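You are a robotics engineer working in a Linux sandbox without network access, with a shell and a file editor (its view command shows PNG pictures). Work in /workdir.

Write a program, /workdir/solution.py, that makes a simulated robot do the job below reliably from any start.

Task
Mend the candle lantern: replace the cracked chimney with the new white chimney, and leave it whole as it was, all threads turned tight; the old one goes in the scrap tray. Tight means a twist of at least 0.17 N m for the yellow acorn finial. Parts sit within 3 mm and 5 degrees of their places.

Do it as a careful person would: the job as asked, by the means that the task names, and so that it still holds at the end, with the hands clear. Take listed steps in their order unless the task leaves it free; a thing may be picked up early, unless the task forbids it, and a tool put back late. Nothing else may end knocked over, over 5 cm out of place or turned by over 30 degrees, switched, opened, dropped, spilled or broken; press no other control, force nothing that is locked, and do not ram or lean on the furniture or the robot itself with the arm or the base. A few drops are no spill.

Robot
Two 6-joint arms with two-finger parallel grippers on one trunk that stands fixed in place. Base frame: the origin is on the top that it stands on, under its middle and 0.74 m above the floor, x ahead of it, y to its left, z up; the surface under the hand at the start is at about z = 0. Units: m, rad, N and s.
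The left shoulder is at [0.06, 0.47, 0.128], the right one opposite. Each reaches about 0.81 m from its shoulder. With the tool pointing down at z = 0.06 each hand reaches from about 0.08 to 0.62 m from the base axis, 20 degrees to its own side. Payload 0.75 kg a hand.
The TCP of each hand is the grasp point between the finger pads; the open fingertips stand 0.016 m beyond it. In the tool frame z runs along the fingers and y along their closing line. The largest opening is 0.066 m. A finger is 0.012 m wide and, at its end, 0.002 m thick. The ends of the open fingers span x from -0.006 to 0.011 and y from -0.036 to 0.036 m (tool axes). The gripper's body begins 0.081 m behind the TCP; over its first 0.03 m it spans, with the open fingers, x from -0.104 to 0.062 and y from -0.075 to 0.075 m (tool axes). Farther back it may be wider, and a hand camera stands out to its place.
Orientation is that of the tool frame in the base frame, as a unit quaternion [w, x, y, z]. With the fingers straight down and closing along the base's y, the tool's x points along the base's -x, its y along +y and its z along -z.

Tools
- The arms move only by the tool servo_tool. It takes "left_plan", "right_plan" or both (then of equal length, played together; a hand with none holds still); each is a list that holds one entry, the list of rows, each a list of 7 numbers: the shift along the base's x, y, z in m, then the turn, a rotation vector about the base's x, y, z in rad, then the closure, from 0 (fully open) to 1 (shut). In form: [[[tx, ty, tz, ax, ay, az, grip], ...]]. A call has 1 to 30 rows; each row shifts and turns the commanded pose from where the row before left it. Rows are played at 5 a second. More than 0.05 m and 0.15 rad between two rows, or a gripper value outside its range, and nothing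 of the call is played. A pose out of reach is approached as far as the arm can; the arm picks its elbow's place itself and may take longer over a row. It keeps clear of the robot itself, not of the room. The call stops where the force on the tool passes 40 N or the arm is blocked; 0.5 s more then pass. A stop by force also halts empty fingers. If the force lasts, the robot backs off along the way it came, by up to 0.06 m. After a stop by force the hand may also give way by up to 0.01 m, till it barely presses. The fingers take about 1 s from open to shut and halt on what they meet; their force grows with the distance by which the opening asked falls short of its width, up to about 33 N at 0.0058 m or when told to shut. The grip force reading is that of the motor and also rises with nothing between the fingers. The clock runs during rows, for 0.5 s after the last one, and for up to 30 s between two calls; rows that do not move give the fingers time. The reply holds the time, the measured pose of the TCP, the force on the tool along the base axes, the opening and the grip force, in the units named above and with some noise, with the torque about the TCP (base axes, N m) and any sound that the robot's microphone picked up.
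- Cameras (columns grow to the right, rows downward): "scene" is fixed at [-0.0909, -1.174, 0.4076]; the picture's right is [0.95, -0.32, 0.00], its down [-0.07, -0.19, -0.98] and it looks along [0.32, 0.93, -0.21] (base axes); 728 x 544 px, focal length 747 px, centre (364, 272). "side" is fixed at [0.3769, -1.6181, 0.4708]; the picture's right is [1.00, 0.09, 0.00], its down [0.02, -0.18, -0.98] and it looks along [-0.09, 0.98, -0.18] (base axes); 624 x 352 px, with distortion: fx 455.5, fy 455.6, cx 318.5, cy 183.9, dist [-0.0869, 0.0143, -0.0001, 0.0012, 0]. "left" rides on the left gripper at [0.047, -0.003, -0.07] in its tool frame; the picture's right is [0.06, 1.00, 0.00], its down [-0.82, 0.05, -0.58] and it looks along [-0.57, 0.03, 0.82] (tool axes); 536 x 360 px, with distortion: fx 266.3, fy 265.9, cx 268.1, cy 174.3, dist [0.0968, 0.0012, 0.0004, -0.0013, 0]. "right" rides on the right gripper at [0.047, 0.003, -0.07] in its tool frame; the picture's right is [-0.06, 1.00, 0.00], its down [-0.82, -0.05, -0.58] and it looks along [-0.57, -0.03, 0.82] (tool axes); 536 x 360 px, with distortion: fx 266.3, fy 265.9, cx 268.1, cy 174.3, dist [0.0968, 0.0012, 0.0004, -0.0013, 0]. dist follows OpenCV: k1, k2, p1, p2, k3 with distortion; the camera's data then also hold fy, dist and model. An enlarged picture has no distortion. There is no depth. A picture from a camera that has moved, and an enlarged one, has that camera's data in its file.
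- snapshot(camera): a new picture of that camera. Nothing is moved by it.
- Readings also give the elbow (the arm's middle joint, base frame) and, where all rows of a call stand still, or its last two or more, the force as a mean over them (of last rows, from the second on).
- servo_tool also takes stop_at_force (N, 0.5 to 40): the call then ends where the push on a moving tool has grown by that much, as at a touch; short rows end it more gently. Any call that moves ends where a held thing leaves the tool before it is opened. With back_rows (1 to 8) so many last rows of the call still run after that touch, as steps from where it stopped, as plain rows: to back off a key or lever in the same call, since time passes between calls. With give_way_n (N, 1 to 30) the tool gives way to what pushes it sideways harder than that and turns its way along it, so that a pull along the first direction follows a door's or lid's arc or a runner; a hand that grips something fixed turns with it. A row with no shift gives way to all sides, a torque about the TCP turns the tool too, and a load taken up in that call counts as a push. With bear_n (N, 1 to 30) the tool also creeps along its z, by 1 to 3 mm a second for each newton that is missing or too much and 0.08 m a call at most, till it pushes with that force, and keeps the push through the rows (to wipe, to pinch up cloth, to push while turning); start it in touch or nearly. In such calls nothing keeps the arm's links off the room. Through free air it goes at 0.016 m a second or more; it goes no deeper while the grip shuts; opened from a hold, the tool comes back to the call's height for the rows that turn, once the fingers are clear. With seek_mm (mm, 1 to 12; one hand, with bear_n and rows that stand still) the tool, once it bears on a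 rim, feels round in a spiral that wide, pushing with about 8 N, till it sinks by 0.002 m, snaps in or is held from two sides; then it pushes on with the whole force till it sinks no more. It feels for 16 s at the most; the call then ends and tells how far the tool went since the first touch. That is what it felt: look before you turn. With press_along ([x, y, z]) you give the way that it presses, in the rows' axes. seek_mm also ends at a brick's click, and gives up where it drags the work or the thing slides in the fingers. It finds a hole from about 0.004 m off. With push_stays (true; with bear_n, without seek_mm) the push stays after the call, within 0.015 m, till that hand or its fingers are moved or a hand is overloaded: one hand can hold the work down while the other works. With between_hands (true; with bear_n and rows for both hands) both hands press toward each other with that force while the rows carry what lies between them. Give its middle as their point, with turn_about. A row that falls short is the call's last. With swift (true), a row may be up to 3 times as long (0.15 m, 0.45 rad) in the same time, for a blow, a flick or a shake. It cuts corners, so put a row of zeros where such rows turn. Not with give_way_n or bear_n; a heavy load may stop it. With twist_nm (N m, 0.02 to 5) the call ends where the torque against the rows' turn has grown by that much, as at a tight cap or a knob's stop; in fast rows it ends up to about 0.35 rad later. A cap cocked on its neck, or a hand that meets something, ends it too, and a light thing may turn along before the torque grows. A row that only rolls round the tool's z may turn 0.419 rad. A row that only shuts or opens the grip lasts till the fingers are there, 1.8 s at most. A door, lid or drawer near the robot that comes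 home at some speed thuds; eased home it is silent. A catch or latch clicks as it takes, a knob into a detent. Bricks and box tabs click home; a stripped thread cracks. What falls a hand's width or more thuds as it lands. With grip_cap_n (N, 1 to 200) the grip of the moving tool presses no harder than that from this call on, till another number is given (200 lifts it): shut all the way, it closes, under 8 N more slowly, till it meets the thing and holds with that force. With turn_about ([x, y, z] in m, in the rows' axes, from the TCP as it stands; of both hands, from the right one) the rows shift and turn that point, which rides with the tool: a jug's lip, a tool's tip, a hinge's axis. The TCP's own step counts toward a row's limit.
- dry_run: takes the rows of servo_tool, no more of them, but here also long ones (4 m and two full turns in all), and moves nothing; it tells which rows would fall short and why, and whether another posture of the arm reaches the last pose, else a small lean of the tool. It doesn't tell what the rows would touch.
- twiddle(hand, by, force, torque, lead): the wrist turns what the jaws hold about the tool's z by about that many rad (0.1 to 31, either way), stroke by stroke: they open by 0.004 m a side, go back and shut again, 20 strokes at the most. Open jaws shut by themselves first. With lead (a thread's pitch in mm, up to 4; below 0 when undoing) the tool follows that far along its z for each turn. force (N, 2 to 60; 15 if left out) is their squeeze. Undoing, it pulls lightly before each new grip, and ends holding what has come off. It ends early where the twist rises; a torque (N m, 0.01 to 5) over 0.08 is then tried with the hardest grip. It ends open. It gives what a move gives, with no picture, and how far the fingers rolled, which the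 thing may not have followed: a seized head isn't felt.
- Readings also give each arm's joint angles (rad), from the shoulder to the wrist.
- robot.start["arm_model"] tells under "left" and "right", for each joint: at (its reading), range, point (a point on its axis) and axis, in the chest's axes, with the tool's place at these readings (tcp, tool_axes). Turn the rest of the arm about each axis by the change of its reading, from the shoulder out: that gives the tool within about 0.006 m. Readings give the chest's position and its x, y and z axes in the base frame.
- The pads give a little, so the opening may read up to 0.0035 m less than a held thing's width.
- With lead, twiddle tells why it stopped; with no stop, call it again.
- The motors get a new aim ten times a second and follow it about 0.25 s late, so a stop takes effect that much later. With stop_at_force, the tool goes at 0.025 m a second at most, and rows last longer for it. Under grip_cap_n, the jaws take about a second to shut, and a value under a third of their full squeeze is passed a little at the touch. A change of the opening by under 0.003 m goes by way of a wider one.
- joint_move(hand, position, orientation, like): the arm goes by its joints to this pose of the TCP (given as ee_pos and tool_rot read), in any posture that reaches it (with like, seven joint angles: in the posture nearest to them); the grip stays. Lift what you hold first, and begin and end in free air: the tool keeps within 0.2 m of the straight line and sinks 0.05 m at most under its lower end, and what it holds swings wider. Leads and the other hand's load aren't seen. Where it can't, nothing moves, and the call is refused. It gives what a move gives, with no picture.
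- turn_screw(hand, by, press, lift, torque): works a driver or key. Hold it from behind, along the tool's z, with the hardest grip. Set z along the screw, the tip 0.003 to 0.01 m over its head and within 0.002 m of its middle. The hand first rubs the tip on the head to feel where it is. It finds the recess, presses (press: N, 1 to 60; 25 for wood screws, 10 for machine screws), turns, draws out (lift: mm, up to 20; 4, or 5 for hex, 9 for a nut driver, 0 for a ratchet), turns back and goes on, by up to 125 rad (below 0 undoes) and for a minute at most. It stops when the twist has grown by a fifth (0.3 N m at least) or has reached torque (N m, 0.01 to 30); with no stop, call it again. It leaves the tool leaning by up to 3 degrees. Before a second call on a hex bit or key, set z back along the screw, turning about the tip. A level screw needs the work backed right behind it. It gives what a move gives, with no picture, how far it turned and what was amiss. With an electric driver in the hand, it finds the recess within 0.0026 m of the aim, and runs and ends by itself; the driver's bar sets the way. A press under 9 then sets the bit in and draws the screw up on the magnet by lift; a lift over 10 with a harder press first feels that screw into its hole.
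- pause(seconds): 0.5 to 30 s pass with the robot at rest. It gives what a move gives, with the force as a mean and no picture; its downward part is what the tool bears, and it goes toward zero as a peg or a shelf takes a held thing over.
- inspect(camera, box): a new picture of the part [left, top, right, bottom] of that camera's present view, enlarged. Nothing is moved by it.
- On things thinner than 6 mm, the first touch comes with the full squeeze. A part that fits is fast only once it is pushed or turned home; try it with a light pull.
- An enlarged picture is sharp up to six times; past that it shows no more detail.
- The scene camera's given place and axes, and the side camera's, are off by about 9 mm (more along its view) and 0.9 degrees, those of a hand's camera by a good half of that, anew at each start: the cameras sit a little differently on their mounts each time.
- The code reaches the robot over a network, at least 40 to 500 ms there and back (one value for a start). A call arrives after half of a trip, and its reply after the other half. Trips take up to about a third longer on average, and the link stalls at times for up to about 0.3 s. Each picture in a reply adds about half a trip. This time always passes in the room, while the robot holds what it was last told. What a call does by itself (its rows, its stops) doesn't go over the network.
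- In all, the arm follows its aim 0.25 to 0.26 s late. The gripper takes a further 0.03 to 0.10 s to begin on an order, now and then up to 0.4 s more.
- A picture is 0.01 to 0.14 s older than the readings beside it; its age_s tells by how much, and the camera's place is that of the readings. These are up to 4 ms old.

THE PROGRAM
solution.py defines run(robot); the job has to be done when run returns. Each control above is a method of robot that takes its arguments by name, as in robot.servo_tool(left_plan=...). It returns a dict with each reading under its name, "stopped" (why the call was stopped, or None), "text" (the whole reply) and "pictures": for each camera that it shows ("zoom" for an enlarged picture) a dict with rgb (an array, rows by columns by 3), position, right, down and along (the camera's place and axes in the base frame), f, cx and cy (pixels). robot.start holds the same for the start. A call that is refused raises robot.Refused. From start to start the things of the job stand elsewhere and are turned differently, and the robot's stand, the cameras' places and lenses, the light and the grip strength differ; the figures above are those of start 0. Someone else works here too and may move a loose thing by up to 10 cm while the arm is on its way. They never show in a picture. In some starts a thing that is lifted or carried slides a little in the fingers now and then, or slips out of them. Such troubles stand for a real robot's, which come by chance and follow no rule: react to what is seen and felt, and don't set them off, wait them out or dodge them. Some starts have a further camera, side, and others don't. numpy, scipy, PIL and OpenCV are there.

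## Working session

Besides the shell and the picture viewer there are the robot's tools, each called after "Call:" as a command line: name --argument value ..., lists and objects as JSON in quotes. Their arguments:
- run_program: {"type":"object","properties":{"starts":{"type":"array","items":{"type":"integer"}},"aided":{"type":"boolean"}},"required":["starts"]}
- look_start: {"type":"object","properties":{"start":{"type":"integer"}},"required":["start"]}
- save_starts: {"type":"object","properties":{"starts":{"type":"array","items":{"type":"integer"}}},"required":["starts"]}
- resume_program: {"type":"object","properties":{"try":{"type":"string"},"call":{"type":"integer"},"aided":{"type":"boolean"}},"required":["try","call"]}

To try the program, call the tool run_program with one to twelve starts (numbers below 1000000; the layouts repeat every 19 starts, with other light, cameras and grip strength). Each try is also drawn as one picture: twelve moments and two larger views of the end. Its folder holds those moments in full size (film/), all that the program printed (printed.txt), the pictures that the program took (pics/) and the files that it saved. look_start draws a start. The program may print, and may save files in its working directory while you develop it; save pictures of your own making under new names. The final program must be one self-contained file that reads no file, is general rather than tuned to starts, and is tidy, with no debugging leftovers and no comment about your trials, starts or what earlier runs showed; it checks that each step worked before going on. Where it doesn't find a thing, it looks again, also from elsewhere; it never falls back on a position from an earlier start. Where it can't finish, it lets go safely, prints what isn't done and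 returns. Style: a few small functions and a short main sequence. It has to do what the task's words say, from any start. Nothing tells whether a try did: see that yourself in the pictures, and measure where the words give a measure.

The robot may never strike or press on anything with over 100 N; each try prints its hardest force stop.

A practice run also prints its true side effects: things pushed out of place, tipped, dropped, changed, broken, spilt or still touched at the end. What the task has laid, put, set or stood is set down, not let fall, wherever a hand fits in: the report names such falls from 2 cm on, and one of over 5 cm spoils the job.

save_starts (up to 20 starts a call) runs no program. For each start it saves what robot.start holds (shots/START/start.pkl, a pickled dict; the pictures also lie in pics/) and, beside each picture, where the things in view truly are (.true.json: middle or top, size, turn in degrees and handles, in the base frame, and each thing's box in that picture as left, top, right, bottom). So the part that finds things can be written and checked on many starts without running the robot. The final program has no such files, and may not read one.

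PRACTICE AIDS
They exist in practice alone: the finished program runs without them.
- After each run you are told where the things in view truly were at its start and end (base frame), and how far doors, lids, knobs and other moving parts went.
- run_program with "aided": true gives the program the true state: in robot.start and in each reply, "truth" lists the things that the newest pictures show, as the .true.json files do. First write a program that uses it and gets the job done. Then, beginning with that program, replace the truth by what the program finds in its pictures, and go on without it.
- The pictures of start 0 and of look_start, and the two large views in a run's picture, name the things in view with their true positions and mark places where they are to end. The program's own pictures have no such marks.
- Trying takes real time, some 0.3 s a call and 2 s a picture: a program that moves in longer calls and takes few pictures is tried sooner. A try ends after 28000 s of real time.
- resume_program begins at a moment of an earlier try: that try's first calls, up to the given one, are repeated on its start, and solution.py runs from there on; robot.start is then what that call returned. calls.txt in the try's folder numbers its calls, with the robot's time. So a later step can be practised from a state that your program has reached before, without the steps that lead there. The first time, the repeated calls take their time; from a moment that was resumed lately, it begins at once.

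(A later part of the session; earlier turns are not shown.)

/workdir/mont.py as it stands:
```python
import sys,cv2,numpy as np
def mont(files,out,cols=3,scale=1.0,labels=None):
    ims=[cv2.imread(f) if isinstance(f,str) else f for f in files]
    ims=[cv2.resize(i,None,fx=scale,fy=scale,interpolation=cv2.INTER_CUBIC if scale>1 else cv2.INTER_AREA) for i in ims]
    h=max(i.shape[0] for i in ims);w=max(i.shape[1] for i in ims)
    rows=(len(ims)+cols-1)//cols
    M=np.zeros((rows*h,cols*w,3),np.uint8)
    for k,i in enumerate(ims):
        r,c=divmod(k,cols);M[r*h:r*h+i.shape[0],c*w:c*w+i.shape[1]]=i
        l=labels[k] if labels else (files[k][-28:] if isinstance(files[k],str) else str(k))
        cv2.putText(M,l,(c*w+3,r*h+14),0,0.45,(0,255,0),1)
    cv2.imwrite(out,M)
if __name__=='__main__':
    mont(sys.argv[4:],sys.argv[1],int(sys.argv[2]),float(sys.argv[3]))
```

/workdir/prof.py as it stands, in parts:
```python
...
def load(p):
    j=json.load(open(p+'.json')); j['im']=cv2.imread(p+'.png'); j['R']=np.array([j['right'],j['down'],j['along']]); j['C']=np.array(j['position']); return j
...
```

Call:
run_program --starts '[19,20,21,22,23,24]' --aided true

```text
start 19: the program ran to its end; ended at 48 s after 28 calls; force stops 0; side effects: none; picture: runs/014_start19/film.png
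truly, at the start (base frame, m): black candle lantern middle [0.345, 0.047, 0.084], turned -99.0 degrees; white chimney middle [0.312, -0.142, 0.062], turned -135.0 degrees; round lantern roof middle [0.345, 0.047, 0.189], turned -99.0 degrees; yellow acorn finial middle [0.406, 0.037, 0.175], turned -99.0 degrees; yellow acorn finial middle [0.323, 0.105, 0.175], turned -99.0 degrees; yellow acorn finial middle [0.306, -0.001, 0.175], turned -99.0 degrees; cracked chimney middle [0.345, 0.047, 0.086], turned -99.0 degrees; scrap tray top [0.275, -0.29, 0.004], turned -90.0 degrees; wooden crow middle [0.3, 0.224, 0.041], turned -90.0 degrees; black sheep head middle [0.21, 0.242, 0.041], turned -90.0 degrees; scrap tray middle [0.275, -0.29, 0.015], turned -90.0 degrees; leaflet middle [0.583, -0.06, 0.133], turned -90.0 degrees; red drilled plinth middle [0.285, 0.4, 0.02], turned -90.0 degrees
truly, at the end (base frame, m): black candle lantern middle [0.345, 0.047, 0.084], turned -99.0 degrees; white chimney middle [0.312, -0.142, 0.062], turned -135.0 degrees; round lantern roof middle [0.345, 0.047, 0.189], turned -99.0 degrees; yellow acorn finial middle [0.406, 0.037, 0.175], turned -99.0 degrees; yellow acorn finial middle [0.323, 0.105, 0.175], turned -99.0 degrees; yellow acorn finial middle [0.306, -0.001, 0.175], turned -99.0 degrees; cracked chimney middle [0.345, 0.047, 0.086], turned -99.0 degrees; scrap tray top [0.275, -0.29, 0.004], turned -90.0 degrees; red drilled plinth middle [0.285, 0.4, 0.02], turned -90.0 degrees; black dowel leg middle [0.251, 0.616, 0.048], turned -90.0 degrees; woolly sheep body middle [0.355, 0.595, 0.03], turned -90.0 degrees; black dowel leg middle [0.199, 0.616, 0.048], turned -90.0 degrees; finished sample sheep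 middle [0.515, 0.42, 0.097], turned -102.0 degrees; scrap tray middle [0.275, -0.29, 0.015], turned -90.0 degrees; wooden crow middle [0.3, 0.224, 0.041], turned -90.0 degrees; black sheep head middle [0.21, 0.242, 0.041], turned -90.0 degrees

start 20: the program ran to its end; ended at 49 s after 28 calls; force stops 0; side effects: none; picture: runs/014_start20/film.png
truly, at the start (base frame, m): black candle lantern middle [0.337, 0.063, 0.084], turned -99.0 degrees; white chimney middle [0.144, 0.006, 0.062], turned 163.0 degrees; round lantern roof middle [0.337, 0.063, 0.189], turned -99.0 degrees; yellow acorn finial middle [0.398, 0.052, 0.175], turned -99.0 degrees; yellow acorn finial middle [0.315, 0.121, 0.175], turned -99.0 degrees; yellow acorn finial middle [0.297, 0.015, 0.175], turned -99.0 degrees; cracked chimney middle [0.337, 0.063, 0.086], turned -99.0 degrees; scrap tray top [0.275, -0.29, 0.004], turned -90.0 degrees; wooden crow middle [0.3, 0.224, 0.041], turned -90.0 degrees; black sheep head middle [0.21, 0.242, 0.041], turned -90.0 degrees; leaflet middle [0.555, -0.051, 0.133], turned -87.0 degrees; scrap tray middle [0.275, -0.29, 0.015], turned -90.0 degrees; red drilled plinth middle [0.285, 0.4, 0.02], turned -90.0 degrees
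truly, at the end (base frame, m): black candle lantern middle [0.337, 0.063, 0.084], turned -99.0 degrees; white chimney middle [0.144, 0.006, 0.062], turned 163.0 degrees; round lantern roof middle [0.337, 0.063, 0.189], turned -99.0 degrees; yellow acorn finial middle [0.398, 0.052, 0.175], turned -99.0 degrees; yellow acorn finial middle [0.315, 0.121, 0.175], turned -99.0 degrees; yellow acorn finial middle [0.297, 0.015, 0.175], turned -99.0 degrees; cracked chimney middle [0.337, 0.063, 0.086], turned -99.0 degrees; scrap tray top [0.275, -0.29, 0.004], turned -90.0 degrees; black dowel leg middle [0.251, 0.564, 0.048], turned -90.0 degrees; black dowel leg middle [0.199, 0.564, 0.048], turned -90.0 degrees; red drilled plinth middle [0.285, 0.4, 0.02], turned -90.0 degrees; black dowel leg middle [0.251, 0.616, 0.048], turned -90.0 degrees; woolly sheep body middle [0.355, 0.595, 0.03], turned -90.0 degrees; black dowel leg middle [0.199, 0.616, 0.048], turned -90.0 degrees; finished sample sheep middle [0.515, 0.42, 0.097], turned -102.0 degrees; scrap tray middle [0.275, -0.29, 0.015], turned -90.0 degrees

start 21: the program ran to its end; ended at 48 s after 28 calls; force stops 0; side effects: none; picture: runs/014_start21/film.png
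truly, at the start (base frame, m): black candle lantern middle [0.234, -0.001, 0.084], turned -72.0 degrees; white chimney middle [0.386, 0.05, 0.062], turned 11.0 degrees; round lantern roof middle [0.234, -0.001, 0.189], turned -72.0 degrees; yellow acorn finial middle [0.293, 0.019, 0.175], turned -72.0 degrees; yellow acorn finial middle [0.188, 0.041, 0.175], turned -72.0 degrees; yellow acorn finial middle [0.221, -0.061, 0.175], turned -72.0 degrees; cracked chimney middle [0.234, -0.001, 0.086], turned -72.0 degrees; scrap tray top [0.325, -0.34, 0.004], turned -90.0 degrees; black dowel leg middle [0.301, 0.514, 0.048], turned -90.0 degrees; woolly sheep body middle [0.405, 0.545, 0.03], turned -90.0 degrees; black dowel leg middle [0.301, 0.566, 0.048], turned -90.0 degrees; black dowel leg middle [0.249, 0.514, 0.048], turned -90.0 degrees; black dowel leg middle [0.249, 0.566, 0.048], turned -90.0 degrees; red drilled plinth middle [0.335, 0.35, 0.02], turned -90.0 degrees; finished sample sheep middle [0.565, 0.37, 0.097], turned -102.0 degrees; scrap tray middle [0.325, -0.34, 0.015], turned -90.0 degrees
truly, at the end (base frame, m): black candle lantern middle [0.234, -0.001, 0.084], turned -72.0 degrees; white chimney middle [0.386, 0.05, 0.062], turned 11.0 degrees; round lantern roof middle [0.234, -0.001, 0.189], turned -72.0 degrees; yellow acorn finial middle [0.293, 0.019, 0.175], turned -72.0 degrees; yellow acorn finial middle [0.188, 0.041, 0.175], turned -72.0 degrees; yellow acorn finial middle [0.221, -0.061, 0.175], turned -72.0 degrees; cracked chimney middle [0.234, -0.001, 0.086], turned -72.0 degrees; scrap tray top [0.325, -0.34, 0.004], turned -90.0 degrees; black dowel leg middle [0.301, 0.514, 0.048], turned -90.0 degrees; black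 dowel leg middle [0.249, 0.514, 0.048], turned -90.0 degrees; black dowel leg middle [0.301, 0.566, 0.048], turned -90.0 degrees; black dowel leg middle [0.249, 0.566, 0.048], turned -90.0 degrees; woolly sheep body middle [0.405, 0.545, 0.03], turned -90.0 degrees; red drilled plinth middle [0.335, 0.35, 0.02], turned -90.0 degrees; scrap tray middle [0.325, -0.34, 0.015], turned -90.0 degrees; finished sample sheep middle [0.565, 0.37, 0.097], turned -102.0 degrees

start 22: the program ran to its end; ended at 48 s after 28 calls; force stops 0; side effects: none; picture: runs/014_start22/film.png
truly, at the start (base frame, m): black candle lantern middle [0.224, 0.009, 0.084], turned -80.0 degrees; white chimney middle [0.38, 0.114, 0.062], turned 176.0 degrees; round lantern roof middle [0.224, 0.009, 0.189], turned -80.0 degrees; yellow acorn finial middle [0.285, 0.02, 0.175], turned -80.0 degrees; yellow acorn finial middle [0.184, 0.056, 0.175], turned -80.0 degrees; yellow acorn finial middle [0.203, -0.05, 0.175], turned -80.0 degrees; cracked chimney middle [0.224, 0.009, 0.086], turned -80.0 degrees; scrap tray top [0.325, -0.29, 0.004], turned -90.0 degrees; black sheep head middle [0.26, 0.242, 0.041], turned -90.0 degrees; wooden crow middle [0.35, 0.224, 0.041], turned -90.0 degrees; scrap tray middle [0.325, -0.29, 0.015], turned -90.0 degrees; leaflet middle [0.591, 0.033, 0.133], turned -87.0 degrees; red drilled plinth middle [0.335, 0.4, 0.02], turned -90.0 degrees
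truly, at the end (base frame, m): black candle lantern middle [0.224, 0.009, 0.084], turned -80.0 degrees; white chimney middle [0.38, 0.114, 0.062], turned 176.0 degrees; round lantern roof middle [0.224, 0.009, 0.189], turned -80.0 degrees; yellow acorn finial middle [0.285, 0.02, 0.175], turned -80.0 degrees; yellow acorn finial middle [0.184, 0.056, 0.175], turned -80.0 degrees; yellow acorn finial middle [0.203, -0.05, 0.175], turned -80.0 degrees; cracked chimney middle [0.224, 0.009, 0.086], turned -80.0 degrees; scrap tray top [0.325, -0.29, 0.004], turned -90.0 degrees; black dowel leg middle [0.301, 0.564, 0.048], turned -90.0 degrees; black dowel leg middle [0.249, 0.564, 0.048], turned -90.0 degrees; black dowel leg middle [0.301, 0.616, 0.048], turned -90.0 degrees; red drilled plinth middle [0.335, 0.4, 0.02], turned -90.0 degrees; black dowel leg middle [0.249, 0.616, 0.048], turned -90.0 degrees; woolly sheep body middle [0.405, 0.595, 0.03], turned -90.0 degrees; scrap tray middle [0.325, -0.29, 0.015], turned -90.0 degrees; black sheep head middle [0.26, 0.242, 0.041], turned -90.0 degrees

start 23: the program ran to its end; ended at 52 s after 28 calls; force stops 0; side effects: none; picture: runs/014_start23/film.png
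truly, at the start (base frame, m): black candle lantern middle [0.167, -0.039, 0.084], turned -75.0 degrees; white chimney middle [0.182, -0.23, 0.062], turned 163.0 degrees; round lantern roof middle [0.167, -0.039, 0.189], turned -75.0 degrees; yellow acorn finial middle [0.227, -0.023, 0.175], turned -75.0 degrees; yellow acorn finial middle [0.123, 0.005, 0.175], turned -75.0 degrees; yellow acorn finial middle [0.151, -0.099, 0.175], turned -75.0 degrees; cracked chimney middle [0.167, -0.039, 0.086], turned -75.0 degrees; scrap tray top [0.397, -0.143, 0.004], turned 7.0 degrees; black sheep head middle [0.26, 0.192, 0.041], turned -90.0 degrees; wooden crow middle [0.35, 0.174, 0.041], turned -90.0 degrees; scrap tray middle [0.397, -0.143, 0.015], turned 7.0 degrees; leaflet middle [0.606, -0.059, 0.133], turned -96.0 degrees; red drilled plinth middle [0.335, 0.35, 0.02], turned -90.0 degrees
truly, at the end (base frame, m): black candle lantern middle [0.167, -0.039, 0.084], turned -75.0 degrees; white chimney middle [0.182, -0.23, 0.062], turned 163.0 degrees; round lantern roof middle [0.167, -0.039, 0.189], turned -75.0 degrees; yellow acorn finial middle [0.227, -0.023, 0.175], turned -75.0 degrees; yellow acorn finial middle [0.123, 0.005, 0.175], turned -75.0 degrees; yellow acorn finial middle [0.151, -0.099, 0.175], turned -75.0 degrees; cracked chimney middle [0.167, -0.039, 0.086], turned -75.0 degrees; scrap tray top [0.397, -0.143, 0.004], turned 7.0 degrees; black dowel leg middle [0.301, 0.514, 0.048], turned -90.0 degrees; black dowel leg middle [0.249, 0.514, 0.048], turned -90.0 degrees; black dowel leg middle [0.249, 0.566, 0.048], turned -90.0 degrees; woolly sheep body middle [0.405, 0.545, 0.03], turned -90.0 degrees; red drilled plinth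 middle [0.335, 0.35, 0.02], turned -90.0 degrees; finished sample sheep middle [0.565, 0.37, 0.097], turned -102.0 degrees; black sheep head middle [0.26, 0.192, 0.041], turned -90.0 degrees; wooden crow middle [0.35, 0.174, 0.041], turned -90.0 degrees

start 24: the program ran to its end; ended at 47 s after 28 calls; force stops 0; side effects: none; picture: runs/014_start24/film.png
truly, at the start (base frame, m): black candle lantern middle [0.189, 0.057, 0.084], turned -96.0 degrees; white chimney middle [0.365, 0.063, 0.062], turned -2.0 degrees; round lantern roof middle [0.189, 0.057, 0.189], turned -96.0 degrees; yellow acorn finial middle [0.25, 0.051, 0.175], turned -96.0 degrees; yellow acorn finial middle [0.163, 0.114, 0.175], turned -96.0 degrees; yellow acorn finial middle [0.152, 0.007, 0.175], turned -96.0 degrees; cracked chimney middle [0.189, 0.057, 0.086], turned -96.0 degrees; scrap tray top [0.279, -0.189, 0.004], turned -19.0 degrees; wooden crow middle [0.3, 0.224, 0.041], turned -90.0 degrees; black sheep head middle [0.21, 0.242, 0.041], turned -90.0 degrees; scrap tray middle [0.279, -0.189, 0.015], turned -19.0 degrees; red drilled plinth middle [0.285, 0.4, 0.02], turned -90.0 degrees; leaflet middle [0.563, -0.01, 0.133], turned -86.0 degrees; finished sample sheep middle [0.515, 0.42, 0.097], turned -102.0 degrees; black dowel leg middle [0.251, 0.564, 0.048], turned -90.0 degrees
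truly, at the end (base frame, m): black candle lantern middle [0.189, 0.057, 0.084], turned -96.0 degrees; white chimney middle [0.365, 0.063, 0.062], turned -2.0 degrees; round lantern roof middle [0.189, 0.057, 0.189], turned -96.0 degrees; yellow acorn finial middle [0.25, 0.051, 0.175], turned -96.0 degrees; yellow acorn finial middle [0.163, 0.114, 0.175], turned -96.0 degrees; yellow acorn finial middle [0.152, 0.007, 0.175], turned -96.0 degrees; cracked chimney middle [0.189, 0.057, 0.086], turned -96.0 degrees; scrap tray top [0.279, -0.189, 0.004], turned -19.0 degrees; black dowel leg middle [0.251, 0.564, 0.048], turned -90.0 degrees; black dowel leg middle [0.199, 0.564, 0.048], turned -90.0 degrees; red drilled plinth middle [0.285, 0.4, 0.02], turned -90.0 degrees; black dowel leg middle [0.251, 0.616, 0.048], turned -90.0 degrees; woolly sheep body middle [0.355, 0.595, 0.03], turned -90.0 degrees; black dowel leg middle [0.199, 0.616, 0.048], turned -90.0 degrees; finished sample sheep middle [0.515, 0.42, 0.097], turned -102.0 degrees; wooden crow middle [0.3, 0.224, 0.041], turned -90.0 degrees
```

```bash
cd /workdir && cat > t9.py <<'E'
import pickle,sys,cv2
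from mont import mont
ims=[];lab=[]
for n in sys.argv[1:]:
    s,D=pickle.load(open(f'runs/014_start{n}/data.pkl','rb'))
    for d in D: ims.append(d['pic']['rgb'][...,::-1].copy()); lab.append(f"{n} {d['arm']} {d['tag']}")
mont(ims,'v/a.png',6,.55,lab)
E
python3 t9.py 19 22 23
```

```text
(no output)
```

View /workdir/v/a.png

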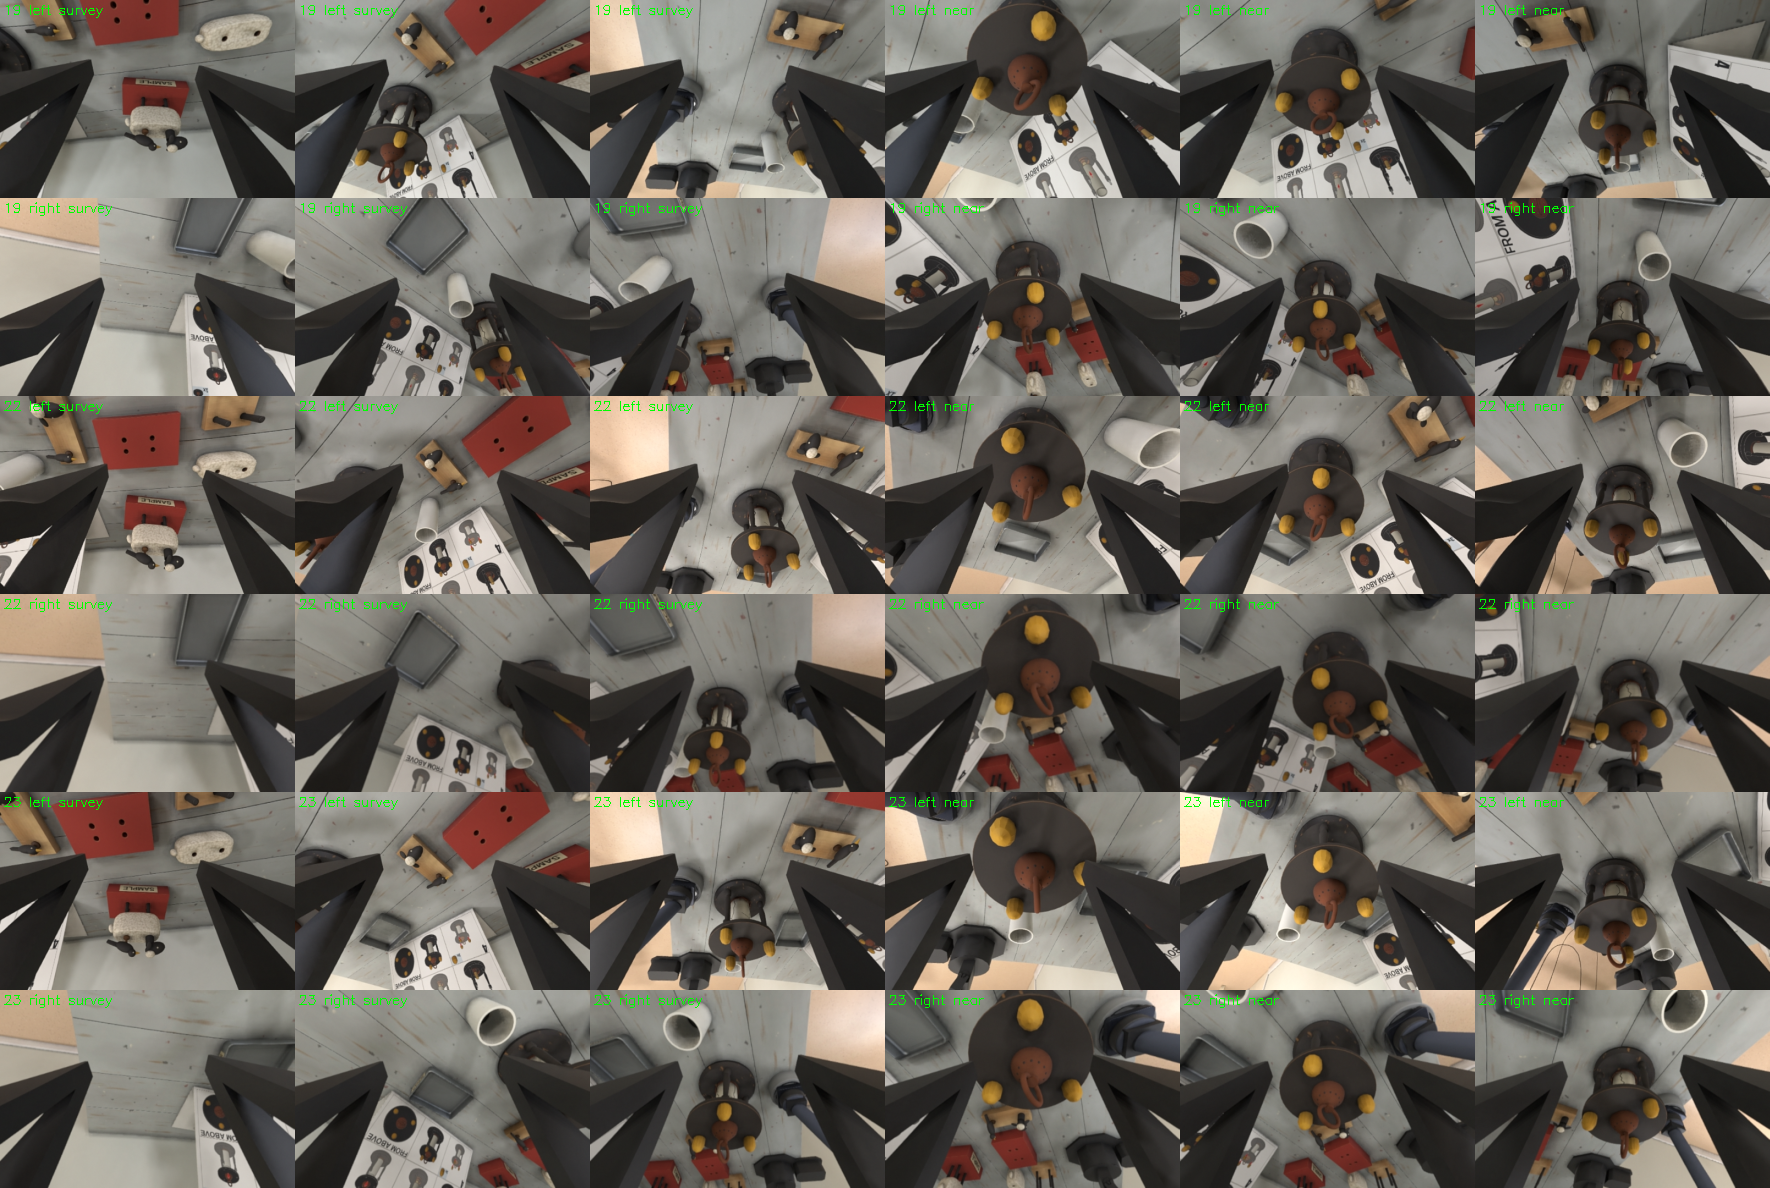

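```bash
cd /workdir && cat > t10.py <<'E'
import pickle,sys,cv2
from mont import mont
ims=[];lab=[]
for n in (2,6,11,13):
    D=pickle.load(open(f'runs/004_start{n}/log.pkl','rb'))
    print([d['tag'] for d in D])
    for t in ('chim','tray'):
      for d in [d for d in D if t in str(d['tag'])][-2:]: ims.append(d['pic']['rgb'][...,::-1].copy()); lab.append(f"{n} {d['tag']}")
mont(ims,'v/a.png',4,.8,lab)
E
python3 t10.py | cut -c1-400
```

```text
['finger', 'fingerzoom', 'finger', 'finger', 'lan', 'lan', 'lan', 'lan', 'lan', 'lan', 'lan', 'lan', 'lan', 'lan', 'lan', 'lan', 'finger', 'fingerzoom', 'finger', 'finger', 'lan', 'lan', 'lan', 'lan', 'lan', 'lan', 'lan', 'lan', 'lan', 'lan', 'lan', 'lan']
['finger', 'fingerzoom', 'finger', 'finger', 'lan', 'lan', 'lan', 'lan', 'lan', 'lan', 'lan', 'lan', 'lan', 'lan', 'lan', 'lan', 'finger', 'fingerzoom', 'finger', 'finger', 'lan', 'lan', 'lan', 'lan', 'lan', 'lan', 'lan', 'lan', 'lan', 'lan', 'lan', 'lan']
['finger', 'fingerzoom', 'finger', 'finger', 'lan', 'lan', 'lan', 'lan', 'lan', 'lan', 'lan', 'lan', 'lan', 'lan', 'lan', 'lan', 'finger', 'fingerzoom', 'finger', 'finger', 'lan', 'lan', 'lan', 'lan', 'lan', 'lan', 'lan', 'lan', 'lan', 'lan', 'lan', 'lan']
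['finger', 'fingerzoom', 'finger', 'finger', 'lan', 'lan', 'lan', 'lan', 'lan', 'lan', 'lan', 'lan', 'lan', 'lan', 'lan', 'lan', 'finger', 'fingerzoom', 'finger', 'finger', 'lan', 'lan', 'lan', 'lan', 'lan', 'lan', 'lan', 'lan', 'lan', 'lan', 'lan', 'lan']Traceback (most recent call last):
  File "/workdir/t10.py", line 9, in <module>
    mont(ims,'v/a.png',4,.8,lab)
    ~~~~^^^^^^^^^^^^^^^^^^^^^^^^
  File "/workdir/mont.py", line 5, in mont
    h=max(i.shape[0] for i in ims);w=max(i.shape[1] for i in ims)
ValueError: max() iterable argument is empty
```

View /workdir/v/a.png

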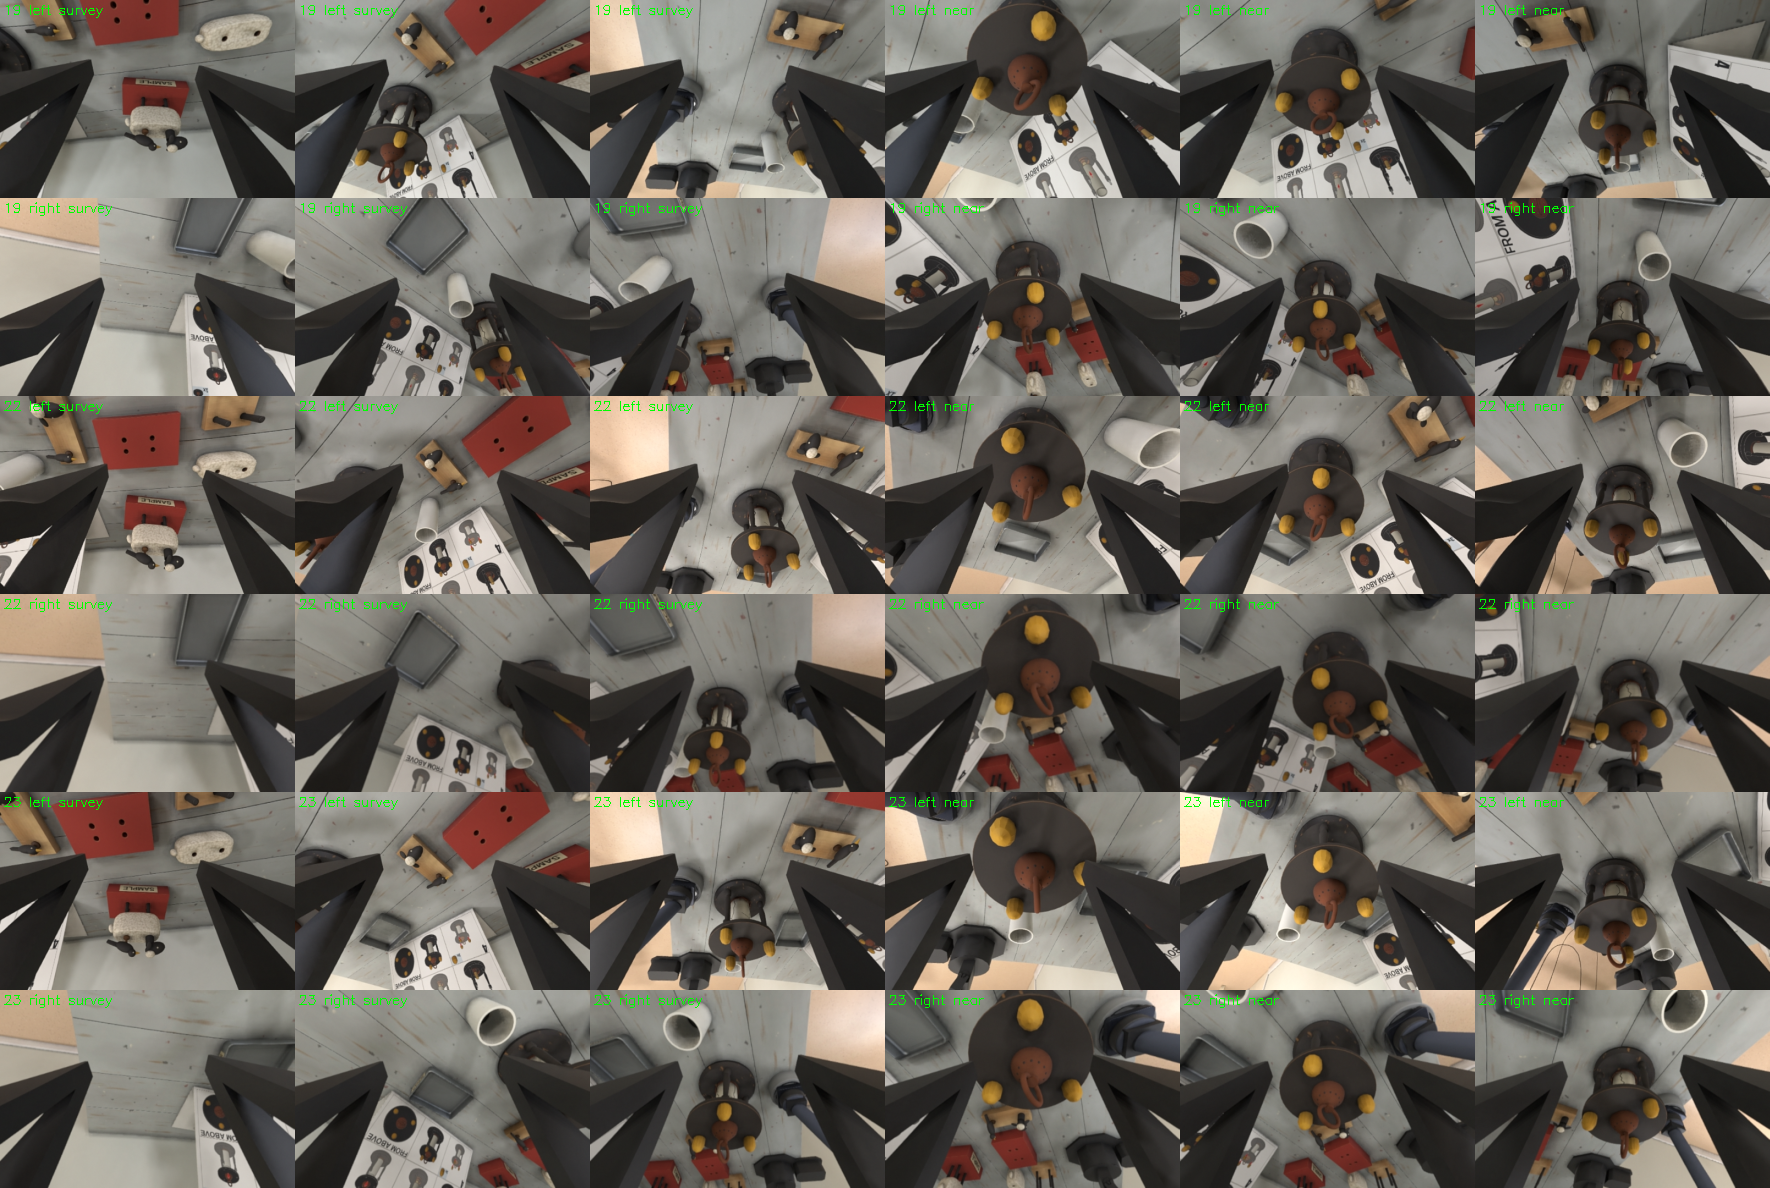

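```bash
cd /workdir && cat > t10.py <<'E'
import pickle,sys,cv2
from mont import mont
ims=[]
for n,i,box in ((19,7,(120,0,360,200)),(22,7,(120,0,360,200)),(21,7,(120,0,360,200)),(24,7,(150,0,390,200)),(19,10,(30,0,270,200)),(22,5,(250,0,490,200)),(23,8,(60,0,300,200)),(19,11,(220,0,460,200))):
    s,D=pickle.load(open(f'runs/014_start{n}/data.pkl','rb'))
    ims.append(D[i]['pic']['rgb'][box[1]:box[3],box[0]:box[2],::-1].copy())
mont(ims,'v/b.png',4,1.5)
E
python3 t10.py
```

```text
(no output)
```

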